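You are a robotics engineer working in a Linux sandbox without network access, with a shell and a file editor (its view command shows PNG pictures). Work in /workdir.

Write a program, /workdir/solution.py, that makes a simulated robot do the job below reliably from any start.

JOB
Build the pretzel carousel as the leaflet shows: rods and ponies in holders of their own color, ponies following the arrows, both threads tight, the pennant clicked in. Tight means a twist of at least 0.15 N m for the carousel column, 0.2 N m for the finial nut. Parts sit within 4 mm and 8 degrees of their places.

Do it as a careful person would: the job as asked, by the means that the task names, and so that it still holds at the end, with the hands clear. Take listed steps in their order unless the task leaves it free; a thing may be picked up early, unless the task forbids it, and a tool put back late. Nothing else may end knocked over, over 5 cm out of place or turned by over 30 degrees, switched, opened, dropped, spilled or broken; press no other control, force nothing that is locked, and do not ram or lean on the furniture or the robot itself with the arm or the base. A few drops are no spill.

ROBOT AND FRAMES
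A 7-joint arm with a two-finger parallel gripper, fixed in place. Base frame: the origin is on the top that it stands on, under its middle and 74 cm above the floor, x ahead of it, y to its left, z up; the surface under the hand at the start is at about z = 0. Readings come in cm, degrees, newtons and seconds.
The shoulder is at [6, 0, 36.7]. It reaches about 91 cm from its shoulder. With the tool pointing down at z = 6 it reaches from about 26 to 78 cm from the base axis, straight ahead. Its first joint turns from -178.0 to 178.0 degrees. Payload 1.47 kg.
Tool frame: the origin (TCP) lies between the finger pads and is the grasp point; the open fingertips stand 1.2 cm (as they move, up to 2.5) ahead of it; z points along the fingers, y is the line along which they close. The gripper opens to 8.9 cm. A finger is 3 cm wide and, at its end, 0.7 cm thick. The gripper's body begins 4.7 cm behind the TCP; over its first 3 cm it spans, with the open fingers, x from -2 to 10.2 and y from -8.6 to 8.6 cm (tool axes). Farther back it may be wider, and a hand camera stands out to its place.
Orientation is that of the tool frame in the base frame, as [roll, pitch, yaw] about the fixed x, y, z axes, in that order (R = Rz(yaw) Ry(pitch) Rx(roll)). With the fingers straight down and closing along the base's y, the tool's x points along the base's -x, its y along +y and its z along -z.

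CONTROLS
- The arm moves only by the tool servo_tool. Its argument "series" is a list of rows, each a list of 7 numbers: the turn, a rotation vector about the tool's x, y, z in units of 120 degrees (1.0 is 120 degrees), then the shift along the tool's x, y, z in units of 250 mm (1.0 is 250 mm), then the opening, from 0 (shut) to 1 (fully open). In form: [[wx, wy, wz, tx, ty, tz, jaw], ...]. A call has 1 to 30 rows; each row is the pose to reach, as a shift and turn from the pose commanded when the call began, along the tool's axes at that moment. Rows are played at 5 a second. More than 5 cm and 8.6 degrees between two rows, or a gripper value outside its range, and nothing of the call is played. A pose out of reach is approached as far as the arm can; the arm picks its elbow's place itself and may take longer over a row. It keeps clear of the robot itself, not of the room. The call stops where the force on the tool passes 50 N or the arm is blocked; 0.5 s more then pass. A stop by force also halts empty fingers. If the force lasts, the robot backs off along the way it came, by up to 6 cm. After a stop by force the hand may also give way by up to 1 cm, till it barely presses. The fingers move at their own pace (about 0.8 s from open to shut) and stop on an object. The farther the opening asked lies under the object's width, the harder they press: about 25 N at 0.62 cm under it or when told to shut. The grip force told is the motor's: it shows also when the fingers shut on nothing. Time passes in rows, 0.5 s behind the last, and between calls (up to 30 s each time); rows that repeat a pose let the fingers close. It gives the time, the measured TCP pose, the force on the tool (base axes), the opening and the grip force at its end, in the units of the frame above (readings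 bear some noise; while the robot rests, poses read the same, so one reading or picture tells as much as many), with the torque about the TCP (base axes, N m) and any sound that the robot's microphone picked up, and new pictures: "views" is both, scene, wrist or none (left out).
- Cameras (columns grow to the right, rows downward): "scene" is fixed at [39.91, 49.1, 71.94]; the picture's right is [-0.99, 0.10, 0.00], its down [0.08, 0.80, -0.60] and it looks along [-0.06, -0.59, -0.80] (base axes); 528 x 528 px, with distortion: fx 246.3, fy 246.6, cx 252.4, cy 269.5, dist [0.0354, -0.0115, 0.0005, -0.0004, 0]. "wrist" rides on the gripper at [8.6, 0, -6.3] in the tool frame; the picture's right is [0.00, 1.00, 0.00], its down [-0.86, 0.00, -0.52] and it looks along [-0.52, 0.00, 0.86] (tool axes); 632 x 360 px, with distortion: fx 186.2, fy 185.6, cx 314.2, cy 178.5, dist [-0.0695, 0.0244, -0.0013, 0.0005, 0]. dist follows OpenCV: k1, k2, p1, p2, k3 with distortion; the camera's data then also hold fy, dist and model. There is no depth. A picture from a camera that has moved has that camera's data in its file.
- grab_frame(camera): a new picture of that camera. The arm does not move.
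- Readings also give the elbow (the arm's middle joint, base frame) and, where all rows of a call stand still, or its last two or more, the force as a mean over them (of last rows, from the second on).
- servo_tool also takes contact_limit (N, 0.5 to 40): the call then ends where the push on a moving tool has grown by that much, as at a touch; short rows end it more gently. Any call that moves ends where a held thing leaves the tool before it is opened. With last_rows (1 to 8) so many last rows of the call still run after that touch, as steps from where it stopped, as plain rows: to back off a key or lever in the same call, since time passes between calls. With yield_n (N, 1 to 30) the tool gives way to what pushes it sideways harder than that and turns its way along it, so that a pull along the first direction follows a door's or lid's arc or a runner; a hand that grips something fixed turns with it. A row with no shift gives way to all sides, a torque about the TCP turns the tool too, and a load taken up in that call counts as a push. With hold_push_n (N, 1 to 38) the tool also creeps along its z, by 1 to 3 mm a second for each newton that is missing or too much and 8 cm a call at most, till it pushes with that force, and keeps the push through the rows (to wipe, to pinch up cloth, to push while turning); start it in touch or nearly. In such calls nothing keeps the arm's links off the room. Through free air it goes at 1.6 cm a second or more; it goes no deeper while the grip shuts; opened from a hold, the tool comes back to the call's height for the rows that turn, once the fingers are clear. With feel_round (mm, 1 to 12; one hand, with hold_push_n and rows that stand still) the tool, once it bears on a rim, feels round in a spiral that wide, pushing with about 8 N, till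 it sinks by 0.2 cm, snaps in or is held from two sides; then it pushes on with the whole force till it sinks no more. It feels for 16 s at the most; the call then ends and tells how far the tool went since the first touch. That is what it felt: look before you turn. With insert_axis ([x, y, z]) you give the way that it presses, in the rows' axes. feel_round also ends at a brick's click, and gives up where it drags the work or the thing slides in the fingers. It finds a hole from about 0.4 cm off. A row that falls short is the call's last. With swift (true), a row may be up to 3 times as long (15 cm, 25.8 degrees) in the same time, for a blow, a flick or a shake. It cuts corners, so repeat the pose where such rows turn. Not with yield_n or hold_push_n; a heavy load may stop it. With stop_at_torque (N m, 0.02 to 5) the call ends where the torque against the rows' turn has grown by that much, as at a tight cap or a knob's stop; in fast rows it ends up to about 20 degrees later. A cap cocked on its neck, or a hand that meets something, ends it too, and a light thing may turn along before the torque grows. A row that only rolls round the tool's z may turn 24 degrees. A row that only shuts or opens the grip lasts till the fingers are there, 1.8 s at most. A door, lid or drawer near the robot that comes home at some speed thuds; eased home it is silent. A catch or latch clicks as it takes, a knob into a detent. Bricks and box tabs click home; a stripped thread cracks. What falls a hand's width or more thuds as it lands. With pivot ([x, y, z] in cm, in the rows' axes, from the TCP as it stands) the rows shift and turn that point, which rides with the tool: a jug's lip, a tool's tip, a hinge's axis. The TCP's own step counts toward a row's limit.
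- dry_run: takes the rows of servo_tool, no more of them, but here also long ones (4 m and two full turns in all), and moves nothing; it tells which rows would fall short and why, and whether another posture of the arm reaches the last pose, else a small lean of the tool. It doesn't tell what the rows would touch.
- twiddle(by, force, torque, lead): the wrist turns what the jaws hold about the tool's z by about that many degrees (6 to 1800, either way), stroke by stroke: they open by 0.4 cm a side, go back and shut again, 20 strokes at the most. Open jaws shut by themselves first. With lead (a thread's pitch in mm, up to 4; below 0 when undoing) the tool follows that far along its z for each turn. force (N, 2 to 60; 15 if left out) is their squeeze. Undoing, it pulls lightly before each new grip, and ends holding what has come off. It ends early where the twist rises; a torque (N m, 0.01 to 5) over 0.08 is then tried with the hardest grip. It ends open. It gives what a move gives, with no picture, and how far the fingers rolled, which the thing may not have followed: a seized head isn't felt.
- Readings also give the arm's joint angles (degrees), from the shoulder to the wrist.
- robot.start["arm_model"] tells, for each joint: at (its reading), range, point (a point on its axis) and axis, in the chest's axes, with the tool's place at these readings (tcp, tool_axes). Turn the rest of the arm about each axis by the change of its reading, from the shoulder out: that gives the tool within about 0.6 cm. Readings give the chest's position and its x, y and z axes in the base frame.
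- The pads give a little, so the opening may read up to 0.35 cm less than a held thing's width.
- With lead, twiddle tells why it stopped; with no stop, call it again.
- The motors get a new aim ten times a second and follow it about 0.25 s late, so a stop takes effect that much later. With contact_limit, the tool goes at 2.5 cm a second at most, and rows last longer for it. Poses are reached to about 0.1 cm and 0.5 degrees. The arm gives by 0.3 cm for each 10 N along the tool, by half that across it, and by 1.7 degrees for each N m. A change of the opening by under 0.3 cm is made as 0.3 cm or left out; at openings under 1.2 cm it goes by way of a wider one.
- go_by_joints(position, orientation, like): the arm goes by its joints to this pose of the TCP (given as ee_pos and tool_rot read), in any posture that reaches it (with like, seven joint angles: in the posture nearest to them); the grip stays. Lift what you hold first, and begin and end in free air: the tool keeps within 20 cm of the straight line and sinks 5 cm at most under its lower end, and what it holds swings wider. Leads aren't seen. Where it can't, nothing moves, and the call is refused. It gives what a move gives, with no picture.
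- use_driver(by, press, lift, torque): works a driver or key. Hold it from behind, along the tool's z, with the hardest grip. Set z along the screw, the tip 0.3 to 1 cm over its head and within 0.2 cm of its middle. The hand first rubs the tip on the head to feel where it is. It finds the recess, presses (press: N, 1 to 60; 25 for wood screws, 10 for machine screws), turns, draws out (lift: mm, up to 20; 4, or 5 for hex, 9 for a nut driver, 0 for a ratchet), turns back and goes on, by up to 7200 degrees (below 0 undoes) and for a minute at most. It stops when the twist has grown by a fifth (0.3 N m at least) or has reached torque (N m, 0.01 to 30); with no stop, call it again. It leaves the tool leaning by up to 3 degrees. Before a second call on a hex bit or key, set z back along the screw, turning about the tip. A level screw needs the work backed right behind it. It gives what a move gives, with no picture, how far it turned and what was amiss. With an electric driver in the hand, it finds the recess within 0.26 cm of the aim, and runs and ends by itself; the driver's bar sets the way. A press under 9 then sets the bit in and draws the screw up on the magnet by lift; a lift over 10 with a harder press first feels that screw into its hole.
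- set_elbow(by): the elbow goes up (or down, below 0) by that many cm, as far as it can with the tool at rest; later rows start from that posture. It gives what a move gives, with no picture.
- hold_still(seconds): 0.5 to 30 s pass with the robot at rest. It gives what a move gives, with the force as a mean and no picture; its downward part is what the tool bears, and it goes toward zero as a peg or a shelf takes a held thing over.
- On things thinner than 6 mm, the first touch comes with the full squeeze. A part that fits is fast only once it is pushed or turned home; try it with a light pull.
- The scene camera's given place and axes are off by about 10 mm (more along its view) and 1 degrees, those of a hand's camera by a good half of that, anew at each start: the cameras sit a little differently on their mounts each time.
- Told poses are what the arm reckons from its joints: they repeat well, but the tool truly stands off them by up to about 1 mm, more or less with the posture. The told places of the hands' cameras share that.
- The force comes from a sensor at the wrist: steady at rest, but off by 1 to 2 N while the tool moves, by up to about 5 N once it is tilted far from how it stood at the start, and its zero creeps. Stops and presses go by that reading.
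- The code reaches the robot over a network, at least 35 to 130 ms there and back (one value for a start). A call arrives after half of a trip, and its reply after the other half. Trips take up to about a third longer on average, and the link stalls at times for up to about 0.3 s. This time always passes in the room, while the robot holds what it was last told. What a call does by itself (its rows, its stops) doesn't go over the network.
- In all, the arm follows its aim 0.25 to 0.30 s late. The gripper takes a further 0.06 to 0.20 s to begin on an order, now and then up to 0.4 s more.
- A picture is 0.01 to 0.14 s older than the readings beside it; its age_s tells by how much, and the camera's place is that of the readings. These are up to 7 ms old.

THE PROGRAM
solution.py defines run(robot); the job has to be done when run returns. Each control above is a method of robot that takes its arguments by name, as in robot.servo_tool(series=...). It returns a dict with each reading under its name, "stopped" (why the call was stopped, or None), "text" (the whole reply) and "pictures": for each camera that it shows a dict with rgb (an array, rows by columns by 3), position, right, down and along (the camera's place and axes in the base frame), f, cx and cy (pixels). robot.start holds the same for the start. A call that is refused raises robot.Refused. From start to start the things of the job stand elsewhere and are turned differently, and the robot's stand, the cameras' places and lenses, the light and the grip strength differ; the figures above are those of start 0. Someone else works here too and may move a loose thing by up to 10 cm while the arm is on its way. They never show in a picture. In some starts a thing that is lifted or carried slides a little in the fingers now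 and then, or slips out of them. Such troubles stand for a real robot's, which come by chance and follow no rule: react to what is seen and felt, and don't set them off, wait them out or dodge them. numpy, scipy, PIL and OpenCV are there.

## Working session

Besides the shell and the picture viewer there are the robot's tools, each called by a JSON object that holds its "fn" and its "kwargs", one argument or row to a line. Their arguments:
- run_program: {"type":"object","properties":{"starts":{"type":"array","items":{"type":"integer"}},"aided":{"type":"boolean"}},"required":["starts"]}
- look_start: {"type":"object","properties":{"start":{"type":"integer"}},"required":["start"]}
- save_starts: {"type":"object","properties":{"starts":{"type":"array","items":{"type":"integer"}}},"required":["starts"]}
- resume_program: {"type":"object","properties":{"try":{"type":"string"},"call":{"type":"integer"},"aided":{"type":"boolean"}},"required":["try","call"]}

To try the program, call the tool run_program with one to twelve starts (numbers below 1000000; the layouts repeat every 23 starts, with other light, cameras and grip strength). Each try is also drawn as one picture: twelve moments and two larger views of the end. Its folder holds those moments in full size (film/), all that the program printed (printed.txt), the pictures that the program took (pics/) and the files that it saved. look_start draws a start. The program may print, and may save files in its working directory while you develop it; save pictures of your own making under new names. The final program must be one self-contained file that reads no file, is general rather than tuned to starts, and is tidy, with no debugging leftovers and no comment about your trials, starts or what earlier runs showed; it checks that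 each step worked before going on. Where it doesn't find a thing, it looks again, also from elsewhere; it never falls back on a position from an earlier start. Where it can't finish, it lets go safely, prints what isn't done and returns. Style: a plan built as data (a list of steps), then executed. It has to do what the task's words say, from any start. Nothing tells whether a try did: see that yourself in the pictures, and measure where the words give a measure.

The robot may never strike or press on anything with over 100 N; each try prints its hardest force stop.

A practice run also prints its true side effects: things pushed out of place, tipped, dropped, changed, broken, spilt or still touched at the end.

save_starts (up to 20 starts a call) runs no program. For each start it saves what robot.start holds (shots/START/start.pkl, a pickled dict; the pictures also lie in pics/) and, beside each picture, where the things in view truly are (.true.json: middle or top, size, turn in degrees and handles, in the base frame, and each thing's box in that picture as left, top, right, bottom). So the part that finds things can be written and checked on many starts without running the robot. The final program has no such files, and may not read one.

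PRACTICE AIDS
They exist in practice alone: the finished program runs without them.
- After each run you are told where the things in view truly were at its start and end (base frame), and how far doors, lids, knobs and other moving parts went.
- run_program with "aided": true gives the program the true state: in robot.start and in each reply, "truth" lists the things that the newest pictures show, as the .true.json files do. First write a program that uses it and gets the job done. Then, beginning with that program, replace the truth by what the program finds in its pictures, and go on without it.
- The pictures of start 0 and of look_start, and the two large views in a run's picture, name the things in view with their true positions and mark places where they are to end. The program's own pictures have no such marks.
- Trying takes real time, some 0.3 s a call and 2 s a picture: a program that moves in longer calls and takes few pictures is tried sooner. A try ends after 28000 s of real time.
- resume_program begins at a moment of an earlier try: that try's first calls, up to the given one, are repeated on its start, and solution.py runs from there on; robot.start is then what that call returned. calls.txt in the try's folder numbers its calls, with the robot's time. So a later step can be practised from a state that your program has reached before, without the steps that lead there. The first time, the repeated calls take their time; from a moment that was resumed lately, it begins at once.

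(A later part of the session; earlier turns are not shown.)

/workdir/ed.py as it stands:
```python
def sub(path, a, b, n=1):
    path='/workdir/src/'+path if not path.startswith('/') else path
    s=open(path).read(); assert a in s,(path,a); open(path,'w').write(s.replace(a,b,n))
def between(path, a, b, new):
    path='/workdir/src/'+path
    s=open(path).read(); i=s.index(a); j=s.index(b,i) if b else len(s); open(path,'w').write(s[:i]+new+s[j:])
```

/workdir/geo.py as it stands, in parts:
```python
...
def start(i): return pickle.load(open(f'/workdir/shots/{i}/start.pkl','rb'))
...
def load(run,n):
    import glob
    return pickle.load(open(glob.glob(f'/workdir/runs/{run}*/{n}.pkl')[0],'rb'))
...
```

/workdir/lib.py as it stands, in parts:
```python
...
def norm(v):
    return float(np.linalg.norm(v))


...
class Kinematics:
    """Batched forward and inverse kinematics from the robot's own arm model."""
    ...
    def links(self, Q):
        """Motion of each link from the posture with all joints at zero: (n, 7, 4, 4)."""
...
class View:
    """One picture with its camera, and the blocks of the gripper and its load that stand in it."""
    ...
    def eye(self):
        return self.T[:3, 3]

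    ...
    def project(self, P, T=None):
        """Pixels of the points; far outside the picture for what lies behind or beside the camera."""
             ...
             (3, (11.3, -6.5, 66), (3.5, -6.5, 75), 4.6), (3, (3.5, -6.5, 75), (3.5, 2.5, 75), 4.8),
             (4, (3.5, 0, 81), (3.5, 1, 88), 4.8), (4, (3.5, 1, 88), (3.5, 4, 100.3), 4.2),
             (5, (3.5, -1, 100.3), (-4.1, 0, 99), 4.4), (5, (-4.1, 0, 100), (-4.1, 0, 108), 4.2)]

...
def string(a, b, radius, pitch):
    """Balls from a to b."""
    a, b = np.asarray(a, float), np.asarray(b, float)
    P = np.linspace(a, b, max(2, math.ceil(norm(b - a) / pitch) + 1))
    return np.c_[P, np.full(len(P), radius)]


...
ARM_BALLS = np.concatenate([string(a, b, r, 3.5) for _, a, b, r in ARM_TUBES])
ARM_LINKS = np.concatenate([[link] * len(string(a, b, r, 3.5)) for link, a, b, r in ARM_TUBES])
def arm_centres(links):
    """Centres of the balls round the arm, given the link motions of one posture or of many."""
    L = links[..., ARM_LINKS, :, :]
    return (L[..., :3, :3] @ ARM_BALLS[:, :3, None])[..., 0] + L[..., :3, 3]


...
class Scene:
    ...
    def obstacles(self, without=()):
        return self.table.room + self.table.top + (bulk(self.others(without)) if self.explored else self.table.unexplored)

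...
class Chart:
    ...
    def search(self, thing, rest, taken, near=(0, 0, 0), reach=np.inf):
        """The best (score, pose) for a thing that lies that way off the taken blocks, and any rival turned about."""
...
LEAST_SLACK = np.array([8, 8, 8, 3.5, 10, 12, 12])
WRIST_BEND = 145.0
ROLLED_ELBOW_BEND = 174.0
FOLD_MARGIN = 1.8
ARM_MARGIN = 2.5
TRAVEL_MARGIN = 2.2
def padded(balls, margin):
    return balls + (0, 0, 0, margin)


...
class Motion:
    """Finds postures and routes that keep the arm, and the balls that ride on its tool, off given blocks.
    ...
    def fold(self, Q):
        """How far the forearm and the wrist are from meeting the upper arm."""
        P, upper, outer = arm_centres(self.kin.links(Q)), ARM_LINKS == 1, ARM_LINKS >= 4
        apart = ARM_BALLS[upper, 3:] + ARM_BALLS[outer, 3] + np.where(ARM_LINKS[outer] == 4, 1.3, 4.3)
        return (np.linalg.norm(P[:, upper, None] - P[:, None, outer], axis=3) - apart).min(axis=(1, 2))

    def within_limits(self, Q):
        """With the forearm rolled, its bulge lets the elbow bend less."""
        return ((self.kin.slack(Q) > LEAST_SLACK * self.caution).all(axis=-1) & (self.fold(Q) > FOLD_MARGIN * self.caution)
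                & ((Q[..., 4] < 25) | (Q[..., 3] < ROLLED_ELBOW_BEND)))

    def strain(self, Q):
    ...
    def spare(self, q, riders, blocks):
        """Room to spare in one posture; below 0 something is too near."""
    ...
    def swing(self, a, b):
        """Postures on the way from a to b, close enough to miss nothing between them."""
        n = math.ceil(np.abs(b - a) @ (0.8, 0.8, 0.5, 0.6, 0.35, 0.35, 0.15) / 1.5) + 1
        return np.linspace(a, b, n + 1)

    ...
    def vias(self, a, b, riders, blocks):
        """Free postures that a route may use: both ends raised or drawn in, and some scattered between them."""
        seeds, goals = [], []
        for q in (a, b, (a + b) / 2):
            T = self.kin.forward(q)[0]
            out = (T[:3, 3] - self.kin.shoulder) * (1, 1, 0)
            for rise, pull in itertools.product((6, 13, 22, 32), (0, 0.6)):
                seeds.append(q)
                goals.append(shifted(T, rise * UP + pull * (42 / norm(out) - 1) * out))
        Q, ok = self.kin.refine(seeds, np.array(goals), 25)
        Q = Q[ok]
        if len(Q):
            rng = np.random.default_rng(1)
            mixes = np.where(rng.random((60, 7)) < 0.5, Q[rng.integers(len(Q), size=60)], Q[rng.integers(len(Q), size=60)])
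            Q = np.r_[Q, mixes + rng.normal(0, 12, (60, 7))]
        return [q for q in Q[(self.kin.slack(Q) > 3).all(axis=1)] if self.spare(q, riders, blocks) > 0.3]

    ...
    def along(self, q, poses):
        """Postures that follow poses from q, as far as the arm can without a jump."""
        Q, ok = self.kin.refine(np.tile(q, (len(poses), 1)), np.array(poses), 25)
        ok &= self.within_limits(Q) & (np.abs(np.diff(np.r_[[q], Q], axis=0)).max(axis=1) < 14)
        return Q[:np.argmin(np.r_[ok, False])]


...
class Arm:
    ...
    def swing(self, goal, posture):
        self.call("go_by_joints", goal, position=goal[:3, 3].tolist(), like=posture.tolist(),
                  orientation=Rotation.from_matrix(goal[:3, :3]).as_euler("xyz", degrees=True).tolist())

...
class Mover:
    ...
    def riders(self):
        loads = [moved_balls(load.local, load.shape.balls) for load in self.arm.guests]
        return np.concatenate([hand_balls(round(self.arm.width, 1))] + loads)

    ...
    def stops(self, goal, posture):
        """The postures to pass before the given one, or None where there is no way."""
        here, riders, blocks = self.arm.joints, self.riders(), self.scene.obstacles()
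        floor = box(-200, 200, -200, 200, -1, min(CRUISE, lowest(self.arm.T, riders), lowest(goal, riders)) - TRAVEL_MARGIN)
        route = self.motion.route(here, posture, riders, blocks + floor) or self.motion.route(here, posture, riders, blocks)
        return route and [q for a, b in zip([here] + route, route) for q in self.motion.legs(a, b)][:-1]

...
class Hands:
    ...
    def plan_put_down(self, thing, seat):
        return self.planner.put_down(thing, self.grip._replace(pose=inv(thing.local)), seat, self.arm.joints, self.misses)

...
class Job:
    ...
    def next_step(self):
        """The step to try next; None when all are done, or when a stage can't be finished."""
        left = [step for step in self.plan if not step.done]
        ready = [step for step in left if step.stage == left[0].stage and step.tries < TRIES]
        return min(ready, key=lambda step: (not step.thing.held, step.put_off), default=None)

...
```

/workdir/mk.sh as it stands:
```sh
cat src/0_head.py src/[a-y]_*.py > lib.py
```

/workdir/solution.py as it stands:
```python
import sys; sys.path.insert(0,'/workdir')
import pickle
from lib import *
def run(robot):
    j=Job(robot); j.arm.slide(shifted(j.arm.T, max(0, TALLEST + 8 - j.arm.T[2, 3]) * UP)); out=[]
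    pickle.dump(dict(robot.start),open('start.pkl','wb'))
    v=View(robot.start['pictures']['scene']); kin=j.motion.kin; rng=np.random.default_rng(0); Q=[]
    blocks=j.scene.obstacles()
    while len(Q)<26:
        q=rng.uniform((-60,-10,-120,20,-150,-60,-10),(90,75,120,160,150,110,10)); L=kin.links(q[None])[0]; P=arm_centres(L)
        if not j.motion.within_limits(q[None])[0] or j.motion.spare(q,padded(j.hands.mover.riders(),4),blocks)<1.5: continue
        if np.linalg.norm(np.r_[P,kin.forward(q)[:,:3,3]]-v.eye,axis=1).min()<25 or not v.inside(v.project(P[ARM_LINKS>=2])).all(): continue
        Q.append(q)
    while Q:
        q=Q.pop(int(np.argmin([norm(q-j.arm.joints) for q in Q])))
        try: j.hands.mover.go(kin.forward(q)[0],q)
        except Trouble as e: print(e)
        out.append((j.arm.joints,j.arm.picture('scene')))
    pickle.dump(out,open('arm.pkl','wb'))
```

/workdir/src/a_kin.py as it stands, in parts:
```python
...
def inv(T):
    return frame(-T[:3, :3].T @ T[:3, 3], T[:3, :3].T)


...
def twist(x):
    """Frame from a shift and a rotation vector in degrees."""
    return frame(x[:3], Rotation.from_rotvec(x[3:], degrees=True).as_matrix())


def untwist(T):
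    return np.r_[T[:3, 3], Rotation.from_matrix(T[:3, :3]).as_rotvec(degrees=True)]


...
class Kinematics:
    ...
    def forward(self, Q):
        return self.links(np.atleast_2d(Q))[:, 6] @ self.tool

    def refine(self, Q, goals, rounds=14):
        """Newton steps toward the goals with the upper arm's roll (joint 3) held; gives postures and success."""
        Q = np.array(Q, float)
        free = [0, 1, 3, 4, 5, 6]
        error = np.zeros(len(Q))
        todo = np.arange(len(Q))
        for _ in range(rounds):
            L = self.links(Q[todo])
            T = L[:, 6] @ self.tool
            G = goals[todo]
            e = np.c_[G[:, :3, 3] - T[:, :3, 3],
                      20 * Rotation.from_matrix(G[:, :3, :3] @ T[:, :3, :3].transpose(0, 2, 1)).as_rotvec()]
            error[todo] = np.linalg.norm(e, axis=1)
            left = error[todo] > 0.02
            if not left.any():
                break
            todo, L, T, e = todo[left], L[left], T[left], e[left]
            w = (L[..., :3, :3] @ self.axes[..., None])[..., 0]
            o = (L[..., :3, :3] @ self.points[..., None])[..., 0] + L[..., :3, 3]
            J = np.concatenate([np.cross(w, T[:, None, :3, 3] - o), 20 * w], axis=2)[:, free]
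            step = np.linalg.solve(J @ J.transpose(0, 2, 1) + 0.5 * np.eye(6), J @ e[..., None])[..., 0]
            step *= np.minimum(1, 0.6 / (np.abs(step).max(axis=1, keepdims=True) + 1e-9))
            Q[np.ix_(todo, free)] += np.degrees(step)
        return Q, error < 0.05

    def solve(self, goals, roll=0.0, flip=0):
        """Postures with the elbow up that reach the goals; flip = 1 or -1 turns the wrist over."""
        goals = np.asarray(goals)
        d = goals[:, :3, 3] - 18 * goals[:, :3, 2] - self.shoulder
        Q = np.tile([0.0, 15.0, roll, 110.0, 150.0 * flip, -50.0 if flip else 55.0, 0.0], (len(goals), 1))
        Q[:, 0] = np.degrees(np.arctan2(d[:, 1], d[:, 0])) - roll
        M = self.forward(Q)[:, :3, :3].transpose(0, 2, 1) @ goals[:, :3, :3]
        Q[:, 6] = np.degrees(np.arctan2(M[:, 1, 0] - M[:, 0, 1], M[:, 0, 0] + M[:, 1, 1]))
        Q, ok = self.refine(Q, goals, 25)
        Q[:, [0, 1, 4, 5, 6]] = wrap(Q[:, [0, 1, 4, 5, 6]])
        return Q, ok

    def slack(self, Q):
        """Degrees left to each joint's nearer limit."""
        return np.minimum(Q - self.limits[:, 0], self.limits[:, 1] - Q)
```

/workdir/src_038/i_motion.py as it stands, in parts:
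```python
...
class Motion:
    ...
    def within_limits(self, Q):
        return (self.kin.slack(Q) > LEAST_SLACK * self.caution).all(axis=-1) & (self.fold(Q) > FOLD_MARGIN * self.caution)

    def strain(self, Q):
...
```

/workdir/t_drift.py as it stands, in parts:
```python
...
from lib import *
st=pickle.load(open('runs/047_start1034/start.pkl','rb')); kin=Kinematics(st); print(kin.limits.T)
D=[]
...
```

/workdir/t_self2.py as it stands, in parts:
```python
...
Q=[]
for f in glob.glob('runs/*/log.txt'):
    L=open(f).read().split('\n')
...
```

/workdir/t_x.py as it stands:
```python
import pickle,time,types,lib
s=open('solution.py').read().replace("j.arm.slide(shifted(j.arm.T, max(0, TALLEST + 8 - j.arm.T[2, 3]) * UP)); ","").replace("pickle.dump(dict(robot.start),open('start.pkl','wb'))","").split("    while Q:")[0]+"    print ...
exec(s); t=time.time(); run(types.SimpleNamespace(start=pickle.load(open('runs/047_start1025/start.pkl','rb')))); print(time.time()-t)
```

```bash
cd /workdir && cat > t_y.py <<'E'
import pickle,glob
from lib import *
for f in sorted(glob.glob('runs/042_start*/start.pkl')):
    st=pickle.load(open(f,'rb')); v=View(st['pictures']['scene'])
    P=np.array([[6,0,37],[6,0,50],[20,0,60],[25,15,52],[25,-15,52]],float); print(f[14:17],np.round(v.eye),v.project(P).round().astype(int).tolist())
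E
python3 t_y.py
```

```text
240 [ 22. -49.  56.] [[110, 235], [85, 157], [168, 79], [204, 134], [217, 154]]
242 [22. 49. 72.] [[248, 91], [247, 1], [120, -98], [126, 77], [95, -46]]
243 [22. 64. 72.] [[368, 151], [392, 88], [331, 15], [288, 104], [301, 45]]
244 [40. 49. 72.] [[375, 155], [406, 90], [349, 17], [329, 132], [289, 49]]
245 [ 40. -64.  56.] [[143, 169], [125, 112], [172, 53], [213, 98], [183, 109]]
246 [40. 64. 72.] [[413, 150], [452, 92], [415, 22], [375, 109], [361, 51]]
247 [ 40. -49.  72.] [[178, 171], [161, 116], [215, 59], [262, 88], [219, 155]]
248 [ 40. -49.  72.] [[138, 201], [115, 144], [172, 86], [224, 112], [184, 181]]
249 [40. 50. 56.] [[-1000, -1000], [-1000, -1000], [-1000, -1000], [-1000, -1000], [-1000, -1000]]
250 [39. 64. 72.] [[257, 220], [257, 184], [212, 153], [216, 204], [187, 172]]
251 [ 40. -49.  72.] [[109, 174], [73, 113], [123, 42], [184, 70], [153, 149]]
252 [40. 49. 56.] [[441, 148], [495, 58], [438, -52], [413, 53], [349, 29]]
```

```bash
cd /workdir && sed -i 's#047_start1025#042_start248#' t_x.py && sed -i 's/(-60,-10,-120,20,-150,-60,-10),(90,75/(-90,-10,-120,20,-150,-60,-10),(40,75/; s/blocks)<1.5/blocks)<0.8/' solution.py && timeout 200 python3 t_x.py | tail -8
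```

```text
 [ -45.   66.  100.  100. -117.  -16.    6.]
 [  19.    9.   79.  124.  142.   68.   -8.]
 [ -43.   66.   89.   74. -122.   -2.   -6.]
 [  18.   50.  -57.   94. -146.   84.   -6.]
 [ -63.   40.  114.  136.  126.   29.   -8.]
 [  -4.   57.   63.   29.  -76.   98.    1.]
 [   2.   73.  102.  150.  -27.   31.   -9.]]
0.5298888683319092
```

{"fn": "run_program", "kwargs": {
  "starts": [248],
  "aided": true
}}

```text
start 248: the program ran to its end; ended at 90 s after 74 calls; force stops 0; side effects: none; picture: runs/049_start248/film.png
truly, at the start (base frame, cm): carousel base middle [37.8, -2.5, 2.1], turned -135.0 degrees; rod guide middle [53.1, 8.2, 1.0], turned -153.0 degrees; pink pretzel rod middle [22.0, -6.1, 7.4], turned 49.0 degrees; white pretzel rod middle [30.6, -13.5, 7.4], turned 49.0 degrees; pink pretzel rod middle [24.9, -8.6, 7.4], turned 49.0 degrees; white pretzel rod middle [33.5, -16.0, 7.4], turned 49.0 degrees; pink pretzel rod middle [27.8, -11.0, 7.4], turned 49.0 degrees; white pretzel rod middle [36.4, -18.5, 7.4], turned 49.0 degrees; blue pony middle [17.9, -18.9, 4.0], turned -156.0 degrees; yellow pony middle [20.3, -24.4, 4.0], turned -156.0 degrees; purple pony middle [22.7, -29.9, 4.0], turned -156.0 degrees; blue pony middle [10.0, -22.3, 4.0], turned -156.0 degrees; yellow pony middle [12.4, -27.8, 4.0], turned -156.0 degrees; purple pony middle [14.8, -33.3, 4.0], turned -156.0 degrees; striped canopy middle [72.3, 21.2, 2.9], turned -14.0 degrees; carousel column middle [22.2, 5.1, 1.1], turned -152.0 degrees
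truly, at the end (base frame, cm): carousel base middle [37.8, -2.5, 2.1], turned -135.0 degrees; rod guide middle [53.1, 8.2, 1.0], turned -153.0 degrees; pink pretzel rod middle [22.0, -6.1, 7.4], turned 49.0 degrees; white pretzel rod middle [30.6, -13.5, 7.4], turned 49.0 degrees; pink pretzel rod middle [24.9, -8.6, 7.4], turned 49.0 degrees; white pretzel rod middle [33.5, -16.0, 7.4], turned 49.0 degrees; pink pretzel rod middle [27.8, -11.0, 7.4], turned 49.0 degrees; white pretzel rod middle [36.4, -18.5, 7.4], turned 49.0 degrees; blue pony middle [17.9, -18.9, 4.0], turned -156.0 degrees; yellow pony middle [20.3, -24.4, 4.0], turned -156.0 degrees; purple pony middle [22.7, -29.9, 4.0], turned -156.0 degrees; blue pony middle [10.0, -22.3, 4.0], turned -156.0 degrees; yellow pony middle [12.4, -27.8, 4.0], turned -156.0 degrees; purple pony middle [14.8, -33.3, 4.0], turned -156.0 degrees; striped canopy middle [72.3, 21.2, 2.9], turned -14.0 degrees; carousel column middle [22.2, 5.1, 1.1], turned -152.0 degrees
```

```bash
cd /workdir && cat > t_arm.py <<'E'
import sys; sys.path.insert(0,'/workdir')
import pickle,lib
from lib import *
d='runs/049_start248'; st=pickle.load(open(d+'/start.pkl','rb')); kin=Kinematics(st); R=pickle.load(open(d+'/arm.pkl','rb'))
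TUBES=[(0, (6, -1.5, 37), (6, 0, 28), 5.6),
             (1, (6, 8.5, 37), (6, 8.5, 49), 5.2), (1, (6, 8.5, 49), (6, -1.5, 49), 5.2),
             (2, (6, 0, 55), (11.3, 0, 66), 5.0), (2, (11.3, 3, 66), (11.3, -3, 66), 5.0),
             (3, (11.3, -6.5, 66), (3.5, -6.5, 75), 4.6), (3, (3.5, -6.5, 75), (3.5, 2.5, 75), 4.8),
             (4, (3.5, 0, 81), (3.5, -1, 88), 4.8), (4, (3.5, -1, 88), (3.5, -4.5, 95), 4.2), (4, (3.5, -4.5, 95), (3.5, -4.5, 100.3), 4.4),
             (5, (3.5, 2.5, 100.3), (-4.1, 1.5, 100.3), 4.4), (5, (-4.1, 0, 100), (-4.1, 0, 108), 4.2)]
B=np.concatenate([string(a,b,r,3.5) for _,a,b,r in TUBES]); LK=np.concatenate([[l]*len(string(a,b,r,3.5)) for l,a,b,r in TUBES])
ims=[]
for q,p in R[int(sys.argv[1])::2][:12]:
    v=View(p); L=kin.links(q[None])[0]; C=(L[LK,:3,:3]@B[:,:3,None])[...,0]+L[LK,:3,3]; U=v.project(C)
    uv=(U.min(0)+U.max(0))/2; k=400/(np.ptp(U,axis=0).max()+70); M=np.array([[k,0,200-k*uv[0]],[0,k,200-k*uv[1]]])
    out=cv2.warpAffine((255*(p['rgb'][...,::-1]/255.)**2.2).astype(np.uint8),M,(400,400),flags=cv2.INTER_CUBIC); mask=np.zeros((400,400),np.uint8)
    for c,r in zip(C,B[:,3]):
        P=np.random.default_rng(0).normal(size=(300,3)); P=c+r*P/np.linalg.norm(P,axis=1,keepdims=True)
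        cv2.fillConvexPoly(mask,cv2.convexHull((v.project(P)*k+M[:,2]).astype(np.int32)),1)
    cv2.drawContours(out,cv2.findContours(mask,1,1)[0],-1,(0,0,255),1)
    cv2.putText(out,str(q.astype(int)[:6]),(3,15),0,.5,(0,255,255)); ims.append(out)
cv2.imwrite('v/a.png',np.vstack([np.hstack(ims[i:i+4]) for i in range(0,len(ims),4)]))
E
python3 t_arm.py 0
```

```text
(no output)
```

View /workdir/v/a.png

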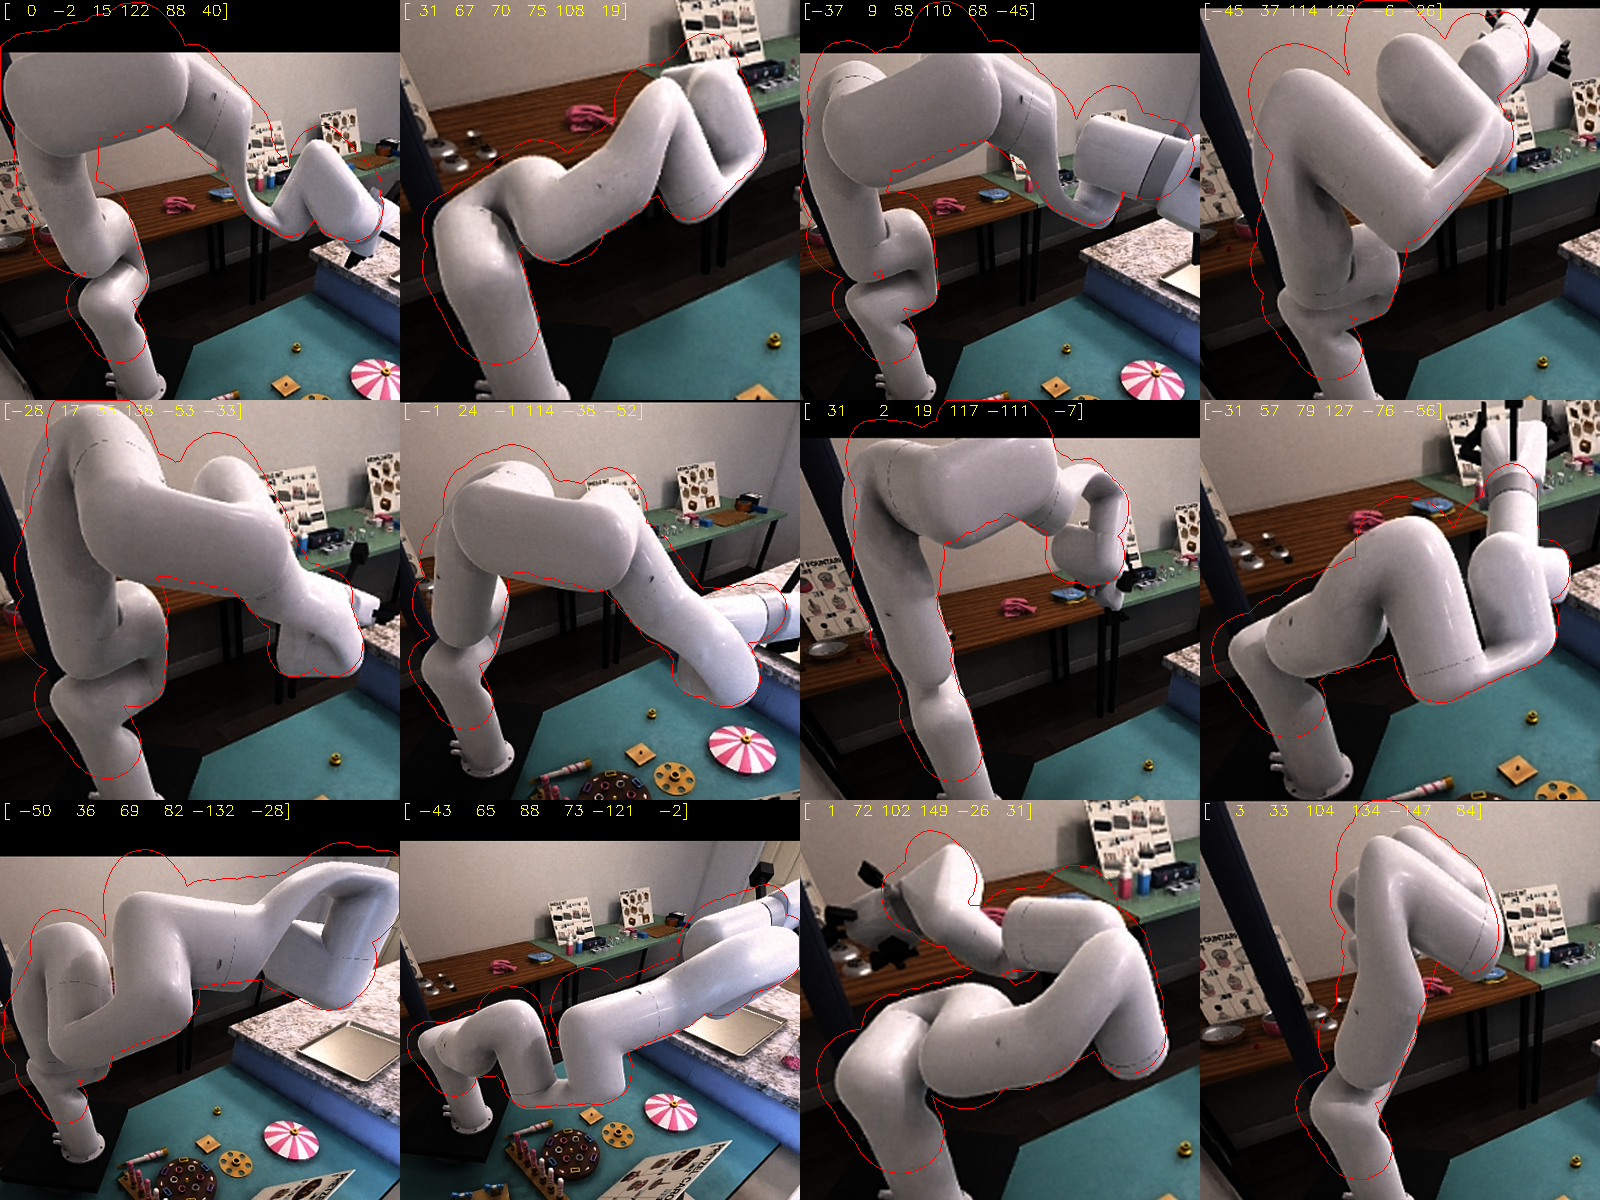

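```bash
cd /workdir && cp -r src src_049 && cp lib.py lib_old.py && python3 - <<'E'
from ed import sub
sub('d_body.py',"""             (4, (3.5, 0, 81), (3.5, 1, 88), 4.8), (4, (3.5, 1, 88), (3.5, 4, 100.3), 4.2),
             (5, (3.5, -1, 100.3), (-4.1, 0, 99), 4.4), (5, (-4.1, 0, 100), (-4.1, 0, 108), 4.2)]""",
"""             (4, (3.5, 0, 81), (3.5, -0.5, 87), 4.8), (4, (3.5, -2.5, 90.5), (3.5, -4.3, 94), 4.2),
             (4, (3.5, -4.5, 97), (3.5, -4.5, 100.3), 4.4), (4, (3.5, -1, 100.3), (3.5, 2.5, 100.3), 4.4),
             (5, (-0.7, 2, 100.3), (-4.1, 1, 100.3), 4.4), (5, (-4.1, 0, 104.5), (-4.1, 0, 108), 4.2)]""")
E
sh mk.sh; cat > t_self.py <<'E'
import sys,glob,pickle,re,ast,numpy as np
import lib_old as O
from lib import *
st=pickle.load(open('runs/047_start1034/start.pkl','rb')); M=Motion(st); kin=M.kin; MO=O.Motion(st)
def gaps(Q):
    P=arm_centres(kin.links(np.array(Q,float))); out=[]
    for l,t in((4,0),(4,1),(4,2),(5,0),(5,1)):
        a,b=ARM_LINKS==l,ARM_LINKS==t
        out.append((np.linalg.norm(P[:,a,None]-P[:,None,b],axis=3)-ARM_BALLS[a,3:]-ARM_BALLS[b,3]).min(axis=(1,2)))
    return np.round(np.array(out+[MO.fold(np.array(Q,float))]).T,1)
Q={};B={}
for f in glob.glob('runs/*/log.txt'):
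    L=open(f).read().split('\n')
    for i,l in enumerate(L):
        m=re.search(r' q (\[[-\d, .]*\])',l)
        if m:
            q=tuple(ast.literal_eval(m[1]))
            if len(q)!=7: continue
            Q[q]=f[5:-8]+':'+l[:9]
            if i+1<len(L) and re.search('body|itself|out of reach',L[i+1]): B[q]=f[5:-8]+' '+re.sub("approached as far as the arm can|stopped in row|the arm was blocked",'',L[i+1].strip())[:60]
print('4-0 4-1 4-2 5-0 5-1 old')
for q,w in B.items():
    g=gaps([q])[0]
    if g.min()<6: print(w,q,g)
K=[q for q in Q if q[3]>155]; G=gaps(K)
for c in range(5):
    for i in np.argsort(G[:,c])[:7]: print(c,Q[K[i]],K[i],G[i])
E
python3 t_self.py
```

```text
4-0 4-1 4-2 5-0 5-1 old
029_start12 ["out of reach, : row 2 (row 2: the arm would meet the robot (56, 20, 28, 173, 83, -39, 20) [0.8 2.  4.8 8.2 8.9 1.1]
029_start12 ["out of reach, : row 1, 3 (row 1: the arm would meet the ro (37, 40, 38, 171, 70, -60, 26) [0.2 2.1 5.1 7.6 7.4 0.6]
029_start12 ["out of reach, : row 1 (row 1: the arm would meet the robot (34, 38, 42, 172, 72, -60, 24) [ 0.1  1.1  4.9  7.5  6.4 -0.4]
035_start3 ['out of reach, : row 1'] (-18, 31, 50, 165, 115, -37, -88) [6.4 1.  5.8 6.5 7.2 1. ]
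035_start3 ["out of reach, : row 1 (row 1: the arm would meet the robot (-18, 31, 50, 166, 115, -37, -88) [5.8 0.5 5.7 5.9 6.9 0.6]
047_start1026 ['out of reach, : row 1'] (26, -30, -2, 164, 55, 37, 81) [ 7.4  7.5  5.9 16.3 19.   6.2]
041_start235 ["out of reach, : row 1 (row 1: the arm would meet the robot (68, -7, 23, 176, 63, -24, -11) [1.8 2.9 4.3 9.5 9.2 0.8]
0 029_start12:361 servo (34, 38, 42, 172, 72, -60, 24) [ 0.1  1.1  4.9  7.5  6.4 -0.4]
0 029_start12:352 servo (37, 40, 38, 171, 70, -60, 26) [0.2 2.1 5.1 7.6 7.4 0.6]
0 041_start230:333 servo (28, -10, -96, 174, 76, -22, 153) [ 0.6  3.1  4.6  8.3 13.3  2.1]
0 029_start12:350 servo (56, 20, 28, 173, 83, -39, 20) [0.8 2.  4.8 8.2 8.9 1.1]
0 029_start12:347 servo (56, 18, 29, 173, 86, -39, 17) [1.1 1.7 4.8 8.1 8.7 0.9]
0 033_start16:301 servo (124, -32, -88, 173, 73, -28, 94) [ 1.1  3.4  4.8  8.7 13.   2.3]
0 008_start21:servo  t  (98, 13, -48, 181, 13, -70, 13) [1.1 1.6 3.5 3.4 8.  0.4]
1 035_start3:53 servo  (-18, 31, 50, 166, 115, -37, -88) [5.8 0.5 5.7 5.9 6.9 0.6]
1 029_start3:268 go_by (-83, -6, 49, 170, 61, -7, 152) [ 5.5  1.   5.3 13.5  8.6 -0.4]
1 035_start3:52 set_e  (-18, 31, 50, 165, 115, -37, -88) [6.4 1.  5.8 6.5 7.2 1. ]
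1 029_start12:361 servo (34, 38, 42, 172, 72, -60, 24) [ 0.1  1.1  4.9  7.5  6.4 -0.4]
1 029_start3:267 go_by (-83, -6, 48, 170, 60, -6, 150) [ 5.6  1.1  5.3 13.6  8.7 -0.2]
1 029_start3:266 go_by (-82, -6, 48, 169, 59, -4, 148) [ 6.1  1.4  5.4 14.2  9.3  0.2]
1 008_start21:servo  t  (98, 13, -48, 181, 13, -70, 13) [1.1 1.6 3.5 3.4 8.  0.4]
2 008_start21:servo  t  (98, 13, -48, 181, 13, -70, 13) [1.1 1.6 3.5 3.4 8.  0.4]
2 016_start21:servo  t  (0, -47, 2, 181, 1, 46, 50) [2.7 2.8 3.5 7.6 8.8 1.4]
2 016_start21:servo gri (26, -38, -44, 181, -45, 37, 77) [ 1.2  1.9  3.5  5.2 11.3  0.2]
2 016_start21:servo  t  (27, -38, -44, 181, -45, 38, 77) [ 1.2  1.9  3.5  5.2 11.3  0.2]
2 016_start21:servo  t  (20, -49, -32, 180, -33, 49, 71) [ 2.3  2.4  3.7  6.2 11.3  0.8]
2 016_start21:servo  t  (22, -46, -34, 180, -36, 46, 73) [ 2.1  2.4  3.7  6.1 11.4  0.7]
2 007_start21:go_by  li (-61, -36, -2, 180, 20, 26, -56) [ 1.7  2.9  3.7  8.5 10.9  1.9]
3 040_start5:436 servo (32, -21, -37, 177, -124, 18, -54) [2.7 3.1 4.1 2.2 7.3 1.4]
3 040_start5:433 servo (29, -18, -32, 176, -127, 17, -49) [3.4 3.5 4.3 2.5 7.1 1.9]
3 041_start235:594 servo (28, -19, -33, 176, -127, 16, -52) [3.4 3.5 4.3 2.5 7.1 1.8]
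3 039_start3:326 servo (-41, -26, -32, 176, -139, 26, -32) [3.7 3.5 4.3 2.6 7.3 1.9]
3 040_start5:422 go_by (24, -19, -27, 176, -126, 15, -48) [3.5 3.7 4.3 2.7 6.4 2. ]
3 042_start244:622 go_by (69, 26, -28, 171, -107, 51, -160) [ 3.4  5.   5.1  2.8 12.5  3.4]
3 042_start244:630 servo (69, 25, -28, 171, -106, 51, -161) [ 3.5  5.   5.1  2.9 12.5  3.4]
4 041_start233:369 servo (-116, 13, 28, 167, -92, -39, 3) [7.3 4.9 5.6 8.2 4.8 1.3]
4 042_start252:615 servo (20, -12, -1, 172, -124, 14, -28) [6.1 5.4 4.9 5.  5.3 0.8]
4 042_start252:607 go_by (21, -12, 0, 173, -117, 16, -36) [5.5 5.1 4.8 4.9 5.4 1. ]
4 042_start252:606 go_by (12, -7, 1, 169, -125, 2, 7) [7.7 6.2 5.4 6.1 5.5 1.3]
4 039_start3:511 servo (-116, 14, 28, 164, -96, -39, 6) [8.9 5.6 5.9 9.6 5.8 2.3]
4 042_start252:605 go_by (8, -4, 2, 167, -126, -5, 25) [8.8 6.7 5.6 6.8 5.9 1.9]
4 039_start3:288 go_by (-113, 14, 26, 164, -95, -39, 6) [8.9 5.9 5.9 9.6 6.1 2.7]
```

```bash
cd /workdir && python3 - <<'E'
from ed import sub
sub('a_kin.py','''    def refine(self, Q, goals, rounds=14):
        """Newton steps toward the goals with the upper arm's roll (joint 3) held; gives postures and success."""
        Q = np.array(Q, float)
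        free = [0, 1, 3, 4, 5, 6]
        error = np.zeros(len(Q))
        todo = np.arange(len(Q))
        for _ in range(rounds):''','''    def refine(self, Q, goals, free=(0, 1, 3, 4, 5, 6)):
        """Newton steps toward the goals, as a rule with the upper arm's roll held; gives postures and success."""
        Q = np.array(Q, float)
        error = np.zeros(len(Q))
        todo = np.arange(len(Q))
        for _ in range(25):''')
sub('a_kin.py','self.refine(Q, goals, 25)','self.refine(Q, goals)')
sub('i_motion.py','self.kin.refine(seeds, np.array(goals), 25)','self.kin.refine(seeds, np.array(goals))')
sub('i_motion.py','''ROLLED_ELBOW_BEND = 174.0
''','''JUMP = 9.0
''')
sub('i_motion.py','''        """How far the forearm and the wrist are from meeting the upper arm."""
        P, upper, outer = arm_centres(self.kin.links(Q)), ARM_LINKS == 1, ARM_LINKS >= 4
        apart = ARM_BALLS[upper, 3:] + ARM_BALLS[outer, 3] + np.where(ARM_LINKS[outer] == 4, 1.3, 4.3)
''','''        """How far the forearm and the wrist are from meeting the shoulder."""
        P, upper, outer = arm_centres(self.kin.links(Q)), ARM_LINKS <= 1, ARM_LINKS >= 4
        apart = ARM_BALLS[upper, 3:] + ARM_BALLS[outer, 3] + 1.2
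''')
sub('i_motion.py','''        """With the forearm rolled, its bulge lets the elbow bend less."""
        return ((self.kin.slack(Q) > LEAST_SLACK * self.caution).all(axis=-1) & (self.fold(Q) > FOLD_MARGIN * self.caution)
                & ((Q[..., 4] < 25) | (Q[..., 3] < ROLLED_ELBOW_BEND)))
''','''        return (self.kin.slack(Q) > LEAST_SLACK * self.caution).all(axis=-1) & (self.fold(Q) > FOLD_MARGIN * self.caution)
''')
sub('i_motion.py','''        """Postures that follow poses from q, as far as the arm can without a jump."""
        Q, ok = self.kin.refine(np.tile(q, (len(poses), 1)), np.array(poses), 25)
        ok &= self.within_limits(Q) & (np.abs(np.diff(np.r_[[q], Q], axis=0)).max(axis=1) < 14)
        return Q[:np.argmin(np.r_[ok, False])]
''','''        """The postures that the arm takes as its tool follows poses from q, as far as it can without a jump."""
        for pose in poses:
            Q, ok = self.kin.refine([q], pose[None], range(7))
            if not (ok & self.within_limits(Q))[0] or np.abs(Q - q).max() > JUMP:
                return
            q = Q[0]
            yield q
''')
E
sh mk.sh; grep -n "refine(\|\.along(" src/*.py; cat > t_y.py <<'E'
import pickle
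from lib import *
st=pickle.load(open('runs/047_start1034/start.pkl','rb')); kin=Kinematics(st); D=pickle.load(open('drift.pkl','rb')); R=[]
for a,b,d,w,c in D:
    A,B=kin.forward([a,b]); n=int(round(d/1.2)); q=a; rate=0; way=untwist(inv(A)@B)
    for k in range(1,n+1):
        Q,ok=kin.refine([q],(A@twist(way*k/n))[None],range(7)); rate=max(rate,np.abs(Q-q).max()); q=Q[0]
    P=arm_centres(kin.links(np.array([q,b]))); R.append((rate,np.linalg.norm(P[0]-P[1],axis=1).max()))
    if rate<9 and R[-1][1]>2.6: print(w,d,a,b,q.round(),np.round(R[-1],1))
R=np.array(R)
for lo,hi in zip((0,3,4,5,6,7,8,9,11,14),(3,4,5,6,7,8,9,11,14,999)):
    e=R[(R[:,0]>=lo)&(R[:,0]<hi),1]; print(lo,len(e),np.round(np.percentile(e,[50,90,100]),1))
E
python3 t_y.py | tail -32
```

```text
src/a_kin.py:117:    def refine(self, Q, goals, free=(0, 1, 3, 4, 5, 6)):
src/a_kin.py:149:        Q, ok = self.refine(Q, goals)
src/i_motion.py:104:        Q, ok = self.kin.refine(seeds, np.array(goals))
src/i_motion.py:123:            Q, ok = self.kin.refine([q], pose[None], range(7))
src/k_mover.py:48:        self.go_to_any(list(zip(poses, self.motion.along(self.arm.joints, poses)))[::-1])
src/m_plan.py:89:            for k, (pose, posture) in enumerate(zip(poses, self.motion.along(q, poses))):Traceback (most recent call last):
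  File "/workdir/t_y.py", line 7, in <module>
    Q,ok=kin.refine([q],(A@twist(way*k/n))[None],range(7)); rate=max(rate,np.abs(Q-q).max()); q=Q[0]
         ~~~~~~~~~~^^^^^^^^^^^^^^^^^^^^^^^^^^^^^^^^^^^^^^^
  File "/workdir/lib.py", line 174, in refine
    step = np.linalg.solve(J @ J.transpose(0, 2, 1) + 0.5 * np.eye(6), J @ e[..., None])[..., 0]
                           ~~~~~~~~~~~~~~~~~~~~~~~~~^~~~~~~~~~~~~~~~~
ValueError: operands could not be broadcast together with shapes (1,7,7) (6,6) 
```

```bash
cd /workdir && python3 -c "
from ed import sub
sub('a_kin.py','0.5 * np.eye(6)','0.5 * np.eye(len(free))')"; sh mk.sh; python3 t_y.py | tail -32
```

```text
041_start231:475 13.2 [ 137.  -65. -141.  163.   39.  -90.   -8.] [107. -33. -89. 172.  76. -66. -23.] [107. -40. -90. 172.  75. -72. -25.] [6.5 3.7]
041_start234:341 8.41 [-36.  27.   6. 175.  12. -55.  22.] [  48.   64. -100.  172.  -68.  -64.  105.] [-34. -13.  11. 182.  23. -21.  16.] [ 6.2 31.2]
042_start248:267 9.29 [ 92. -51. -58. 168. 116. -59. 102.] [ 75.  -4. -62. 165. 131.  -5.  76.] [ 97. -37. -84. 175.  80. -36. 122.] [ 7.6 17.1]
0 2074 [0.1 0.3 1.6]
3 279 [0.1 0.3 0.5]
4 83 [0.1 0.4 1.4]
5 36 [0.1 0.7 1. ]
6 38 [ 0.1  0.9 31.2]
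7 39 [ 0.1  0.4 17.1]
8 30 [0.1 0.6 1. ]
9 31 [ 0.2  0.4 24.9]
11 47 [0.2 0.7 7.4]
14 73 [ 0.4  2.2 19.7]
```

```bash
cd /workdir && sed -i 's/^JUMP = 9.0/JUMP = 12.0/' src/i_motion.py && sh mk.sh && python3 - <<'E'
import glob,re,numpy as np
R=[]
for f in sorted(glob.glob('runs/04[1-7]*/log.txt')):
    L=[l for l in open(f) if re.match(r'\d+ (go_by |servo)',l)]
    for a,b in zip(L,L[1:]):
        if 'go_by' in a and '7.0}' in b:
            R.append(int(re.search(r'dq (\d+)',a)[1]))
            if R[-1]>17: print(f[5:-8],a.split()[0],R[-1],a.split(' q ')[1].strip())
print(len(R),np.percentile(R,[50,90,97,99,100]))
E
cat > t_x.py <<'E'
import sys; sys.path.insert(0,'/workdir')
import devrun,glob,time
from lib import *
j=devrun.load('runs/047_start1034/job0284.pkl'); st=j.next_step(); m=j.motion; mv=j.hands.mover
for c in (1,.5):
    m.caution=c; j.planner.failed=[]; j.hands.misses=0
    move=j.hands.plan_put_down(st.thing,st.seat); s=move.stances[-1]
    print(c,move.seat is st.seat,move.cost,j.arm.joints,s.posture.round(),[p[:3,3].round(1) for p in s.path],mv.stops(s.path[2],s.posture))
    r=padded(mv.riders(),TRAVEL_MARGIN-.4); b=j.scene.obstacles()
    print(m.spare(j.arm.joints,r,b),m.spare(s.posture,r,b),len(m.vias(j.arm.joints,s.posture,r,b)))
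E
python3 t_x.py
```

```text
041_start236 488 28 [-42, -1, -28, 140, 3, 47, 18]
041_start240 458 20 [75, -2, 20, 134, 2, 62, 4]
042_start240 501 19 [77, -2, 19, 134, 2, 62, 5]
042_start242 487 23 [35, 2, 52, 143, -2, 36, 44]
042_start244 86 32 [21, -1, 32, 123, 0, 58, 93]
042_start245 294 22 [-31, 0, -52, 165, 65, 12, 69]
042_start246 332 24 [19, -2, 24, 142, -20, 56, -38]
042_start247 486 25 [-36, 1, -35, 139, -166, -26, -32]
042_start249 276 29 [38, 1, -31, 137, -164, -30, -42]
042_start250 525 18 [-34, 2, -18, 119, 1, 60, 120]
042_start250 548 18 [-33, 0, -18, 118, 0, 62, 121]
042_start252 527 18 [-21, -2, -12, 156, -124, -36, 48]
043_start245 309 22 [-30, -1, -52, 165, 65, 12, 69]
043_start249 66 18 [36, -3, 18, 125, 1, 57, -130]
047_start1031 294 31 [36, 1, -29, 137, -164, -30, -42]
047_start1034 675 35 [-46, 0, -25, 139, -162, -30, -52]
047_start1034 737 30 [-41, 0, -30, 138, -162, -31, -52]
1523 [ 1.  5. 10. 18. 35.]
1 True 3.3509369183767497 [-53.5   6.7  -1.1 130.3  -9.9  71.9 -14.2] [  21.  -18.    0.  176. -107.   15.  -46.] [array([31.9,  9.4,  7.2]), array([31.9,  9.4,  9.2]), array([29.5,  9.8, 13.4])] None
3.780246058179741 1.3323367284746555 54
0.5 True 3.3509369183767497 [-53.5   6.7  -1.1 130.3  -9.9  71.9 -14.2] [  21.  -18.    0.  176. -107.   15.  -46.] [array([31.9,  9.4,  7.2]), array([31.9,  9.4,  9.2]), array([29.5,  9.8, 13.4])] None
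4.280246058179741 1.3323367284746555 54
```

```bash
cd /workdir && cat >> t_x.py <<'E'
m.caution=1; a,bq=j.arm.joints,s.posture; V=m.vias(a,bq,r,b); t=time.time()
def ok(p,q): return min(m.spare(x,r,b) for x in m.swing(p,q))
print(np.round([ok(bq,v) for v in V],1),time.time()-t)
rng=np.random.default_rng(0)
for sc in (6,12,20):
    W=[q for q in bq+rng.normal(0,sc,(200,7)) if (m.kin.slack(q)>3).all() and m.spare(q,r,b)>.3]; W=[q for q in W if ok(bq,q)>0]
    print(sc,len(W),[(sum(ok(w,v)>0 for v in V[:12]),round(m.kin.forward(w)[0,2,3])) for w in W[:10]])
E
python3 t_x.py | tail -8
```

```text
4.280246058179741 1.3323367284746555 54
[-2.6 -2.6 -2.5 -2.7 -2.6 -2.9 -2.8 -2.8 -2.1 -2.4 -2.7 -2.4 -2.8 -2.7
 -2.6 -2.6 -2.8 -2.4 -2.5 -2.7 -4.3 -2.3 -2.7 -2.5 -0.3 -2.8 -2.7 -1.2
 -2.8 -2.6 -2.8 -2.4 -2.7 -2.7 -2.4 -2.3 -2.4 -2.7 -1.  -2.7 -2.5 -2.6
 -2.7 -2.7 -2.8 -2.5 -2.5 -2.8 -2.7 -2.8 -2.9 -3.  -2.8 -2.5] 2.5993032455444336
6 51 [(0, 13), (3, 18), (0, 13), (0, 13), (1, 14), (np.int64(3), 12), (0, 14), (3, 16), (np.int64(3), 17), (0, 10)]
12 27 [(0, 10), (0, 13), (0, 10), (0, 16), (12, 19), (3, 14), (0, 14), (12, 22), (5, 14), (np.int64(5), 16)]
20 20 [(12, 27), (12, 44), (np.int64(10), 23), (3, 11), (3, 19), (9, 18), (12, 33), (12, 34), (12, 28), (6, 22)]
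```

```bash
cd /workdir && cat > t_pen.py <<'E'
import glob,re,sys,numpy as np,ast
for f in sorted(glob.glob('runs/%s*/log.txt'%sys.argv[1])):
    s=open(f).read()
    if 'done: screw on the finial' not in s: continue
    L=s.split('done: screw on the finial')[-1].split('\n'); out=''; lz=None; goal=None
    for i,l in enumerate(L):
        m=re.search(r' t [\d.]+ (\[.*?\]) (\[.*?\]) F (\[.*?\]).* w ([\d.]+)',l)
        if l.startswith('##') and 'end' not in l and 'done' not in l: out+=' |'+l[24:50]+'|'
        if 'heard' in l: out+=' CLICK(%.2f F%.0f)'%(lz-(goal or 0),F) if 'click' in l or 'snap' in l else ' thud'
        if 'since the first' in l: out+=' feel'+re.search(r'touch: (\[.*?\])',l)[1].replace(' ','')
        if not m: continue
        z=ast.literal_eval(m[1])[2]; F=ast.literal_eval(m[3])[2]
        if "3.0}" in l: goal=lz-1.8; out+=' lean%.0f touch %.2f'%(ast.literal_eval(m[2])[1],z-goal)+('@rack' if z<15 else '')
        if float(m[4])==0 and 'go_by' in l: out+=' push'
        lz=z
    print(f[5:-8].replace('_start',':'),out[:150])
E
python3 t_pen.py '04[1-7]'
```

```text
041:230  lean15 touch 1.04 feel[-0.25,0.34,-0.97] push CLICK(2.01 F16)
041:231  lean30 touch 0.55 push CLICK(1.80 F17)
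041:232  lean-0 touch 0.75 push CLICK(2.27 F12)
041:233  lean15 touch 0.73 feel[-0.05,-0.15,-0.75] CLICK(-0.17 F13)
041:234  lean-15 touch 0.78 feel[0.1,0.02,-0.67] push CLICK(1.89 F12)
041:235  lean30 touch 0.03 push CLICK(1.91 F17)
041:236  lean0 touch 0.61 feel[-0.08,0.15,-0.65] push CLICK(2.11 F15)
041:237  lean15 touch 0.77 feel[0.1,-0.06,-0.72] push CLICK(2.05 F16)
041:238  lean-0 touch 0.68 feel[0.08,0.0,-0.69] push CLICK(2.34 F14)
041:239  lean30 touch 0.91 feel[-0.08,-0.03,-0.84] push CLICK(1.83 F13)
041:240 
041:241  lean45 touch 0.91 feel[0.14,-0.34,-0.95] push CLICK(1.99 F12)
042:240  lean0 touch 0.87 feel[0.15,0.18,-0.8] push CLICK(2.22 F16)
042:242  lean15 touch 0.70 feel[-0.05,0.02,-0.6] push CLICK(1.92 F15)
042:243  lean-0 touch 0.99 feel[0.34,0.37,-0.71] push CLICK(2.26 F12)
042:244  lean38 touch 0.80 feel[-0.03,-0.08,-0.73] CLICK(-0.20 F12)
042:245  lean38 touch -0.01 push CLICK(1.84 F15)
042:246  lean30 touch -0.04 push CLICK(1.80 F14)
042:247  lean30 touch 0.81 feel[-0.06,-0.04,-0.77] CLICK(-0.17 F14)
042:248  lean45 touch 0.98 feel[-0.15,-0.25,-0.96] push CLICK(1.96 F15)
042:249  lean-30 touch -0.25 push CLICK(1.74 F18)
042:250  lean-0 touch 0.71 feel[-0.14,0.05,-0.78] push CLICK(2.23 F14)
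042:251  lean30 touch -0.57 CLICK(-0.65 F13)
042:252  lean-15 touch 0.58 push CLICK(1.89 F16)
043:243  lean0 touch 1.01 feel[0.14,0.14,-0.97] push CLICK(2.30 F13) push
043:245  lean38 touch 0.64 push CLICK(1.81 F14) push
043:249  lean-30 touch -0.06 push CLICK(1.75 F15) push
043:251  lean30 touch 0.96 feel[-0.21,-0.2,-0.96] push CLICK(1.87 F11) push
047:1025  lean-0 touch 0.36 push CLICK(2.44 F17) push
047:1026  lean38 touch 0.71 feel[-0.01,-0.09,-0.72] push CLICK(1.81 F14) push
047:1029  lean-15 touch 0.61 feel[-0.21,-0.05,0.08] push CLICK(1.91 F17) push
047:1031  lean-30 touch 0.57 feel[0.02,-0.61,-1.31] push | the pennant is not where | | no grip serves for the pe| | no grip serves for the pe| | the pennant i
047:1034 
```

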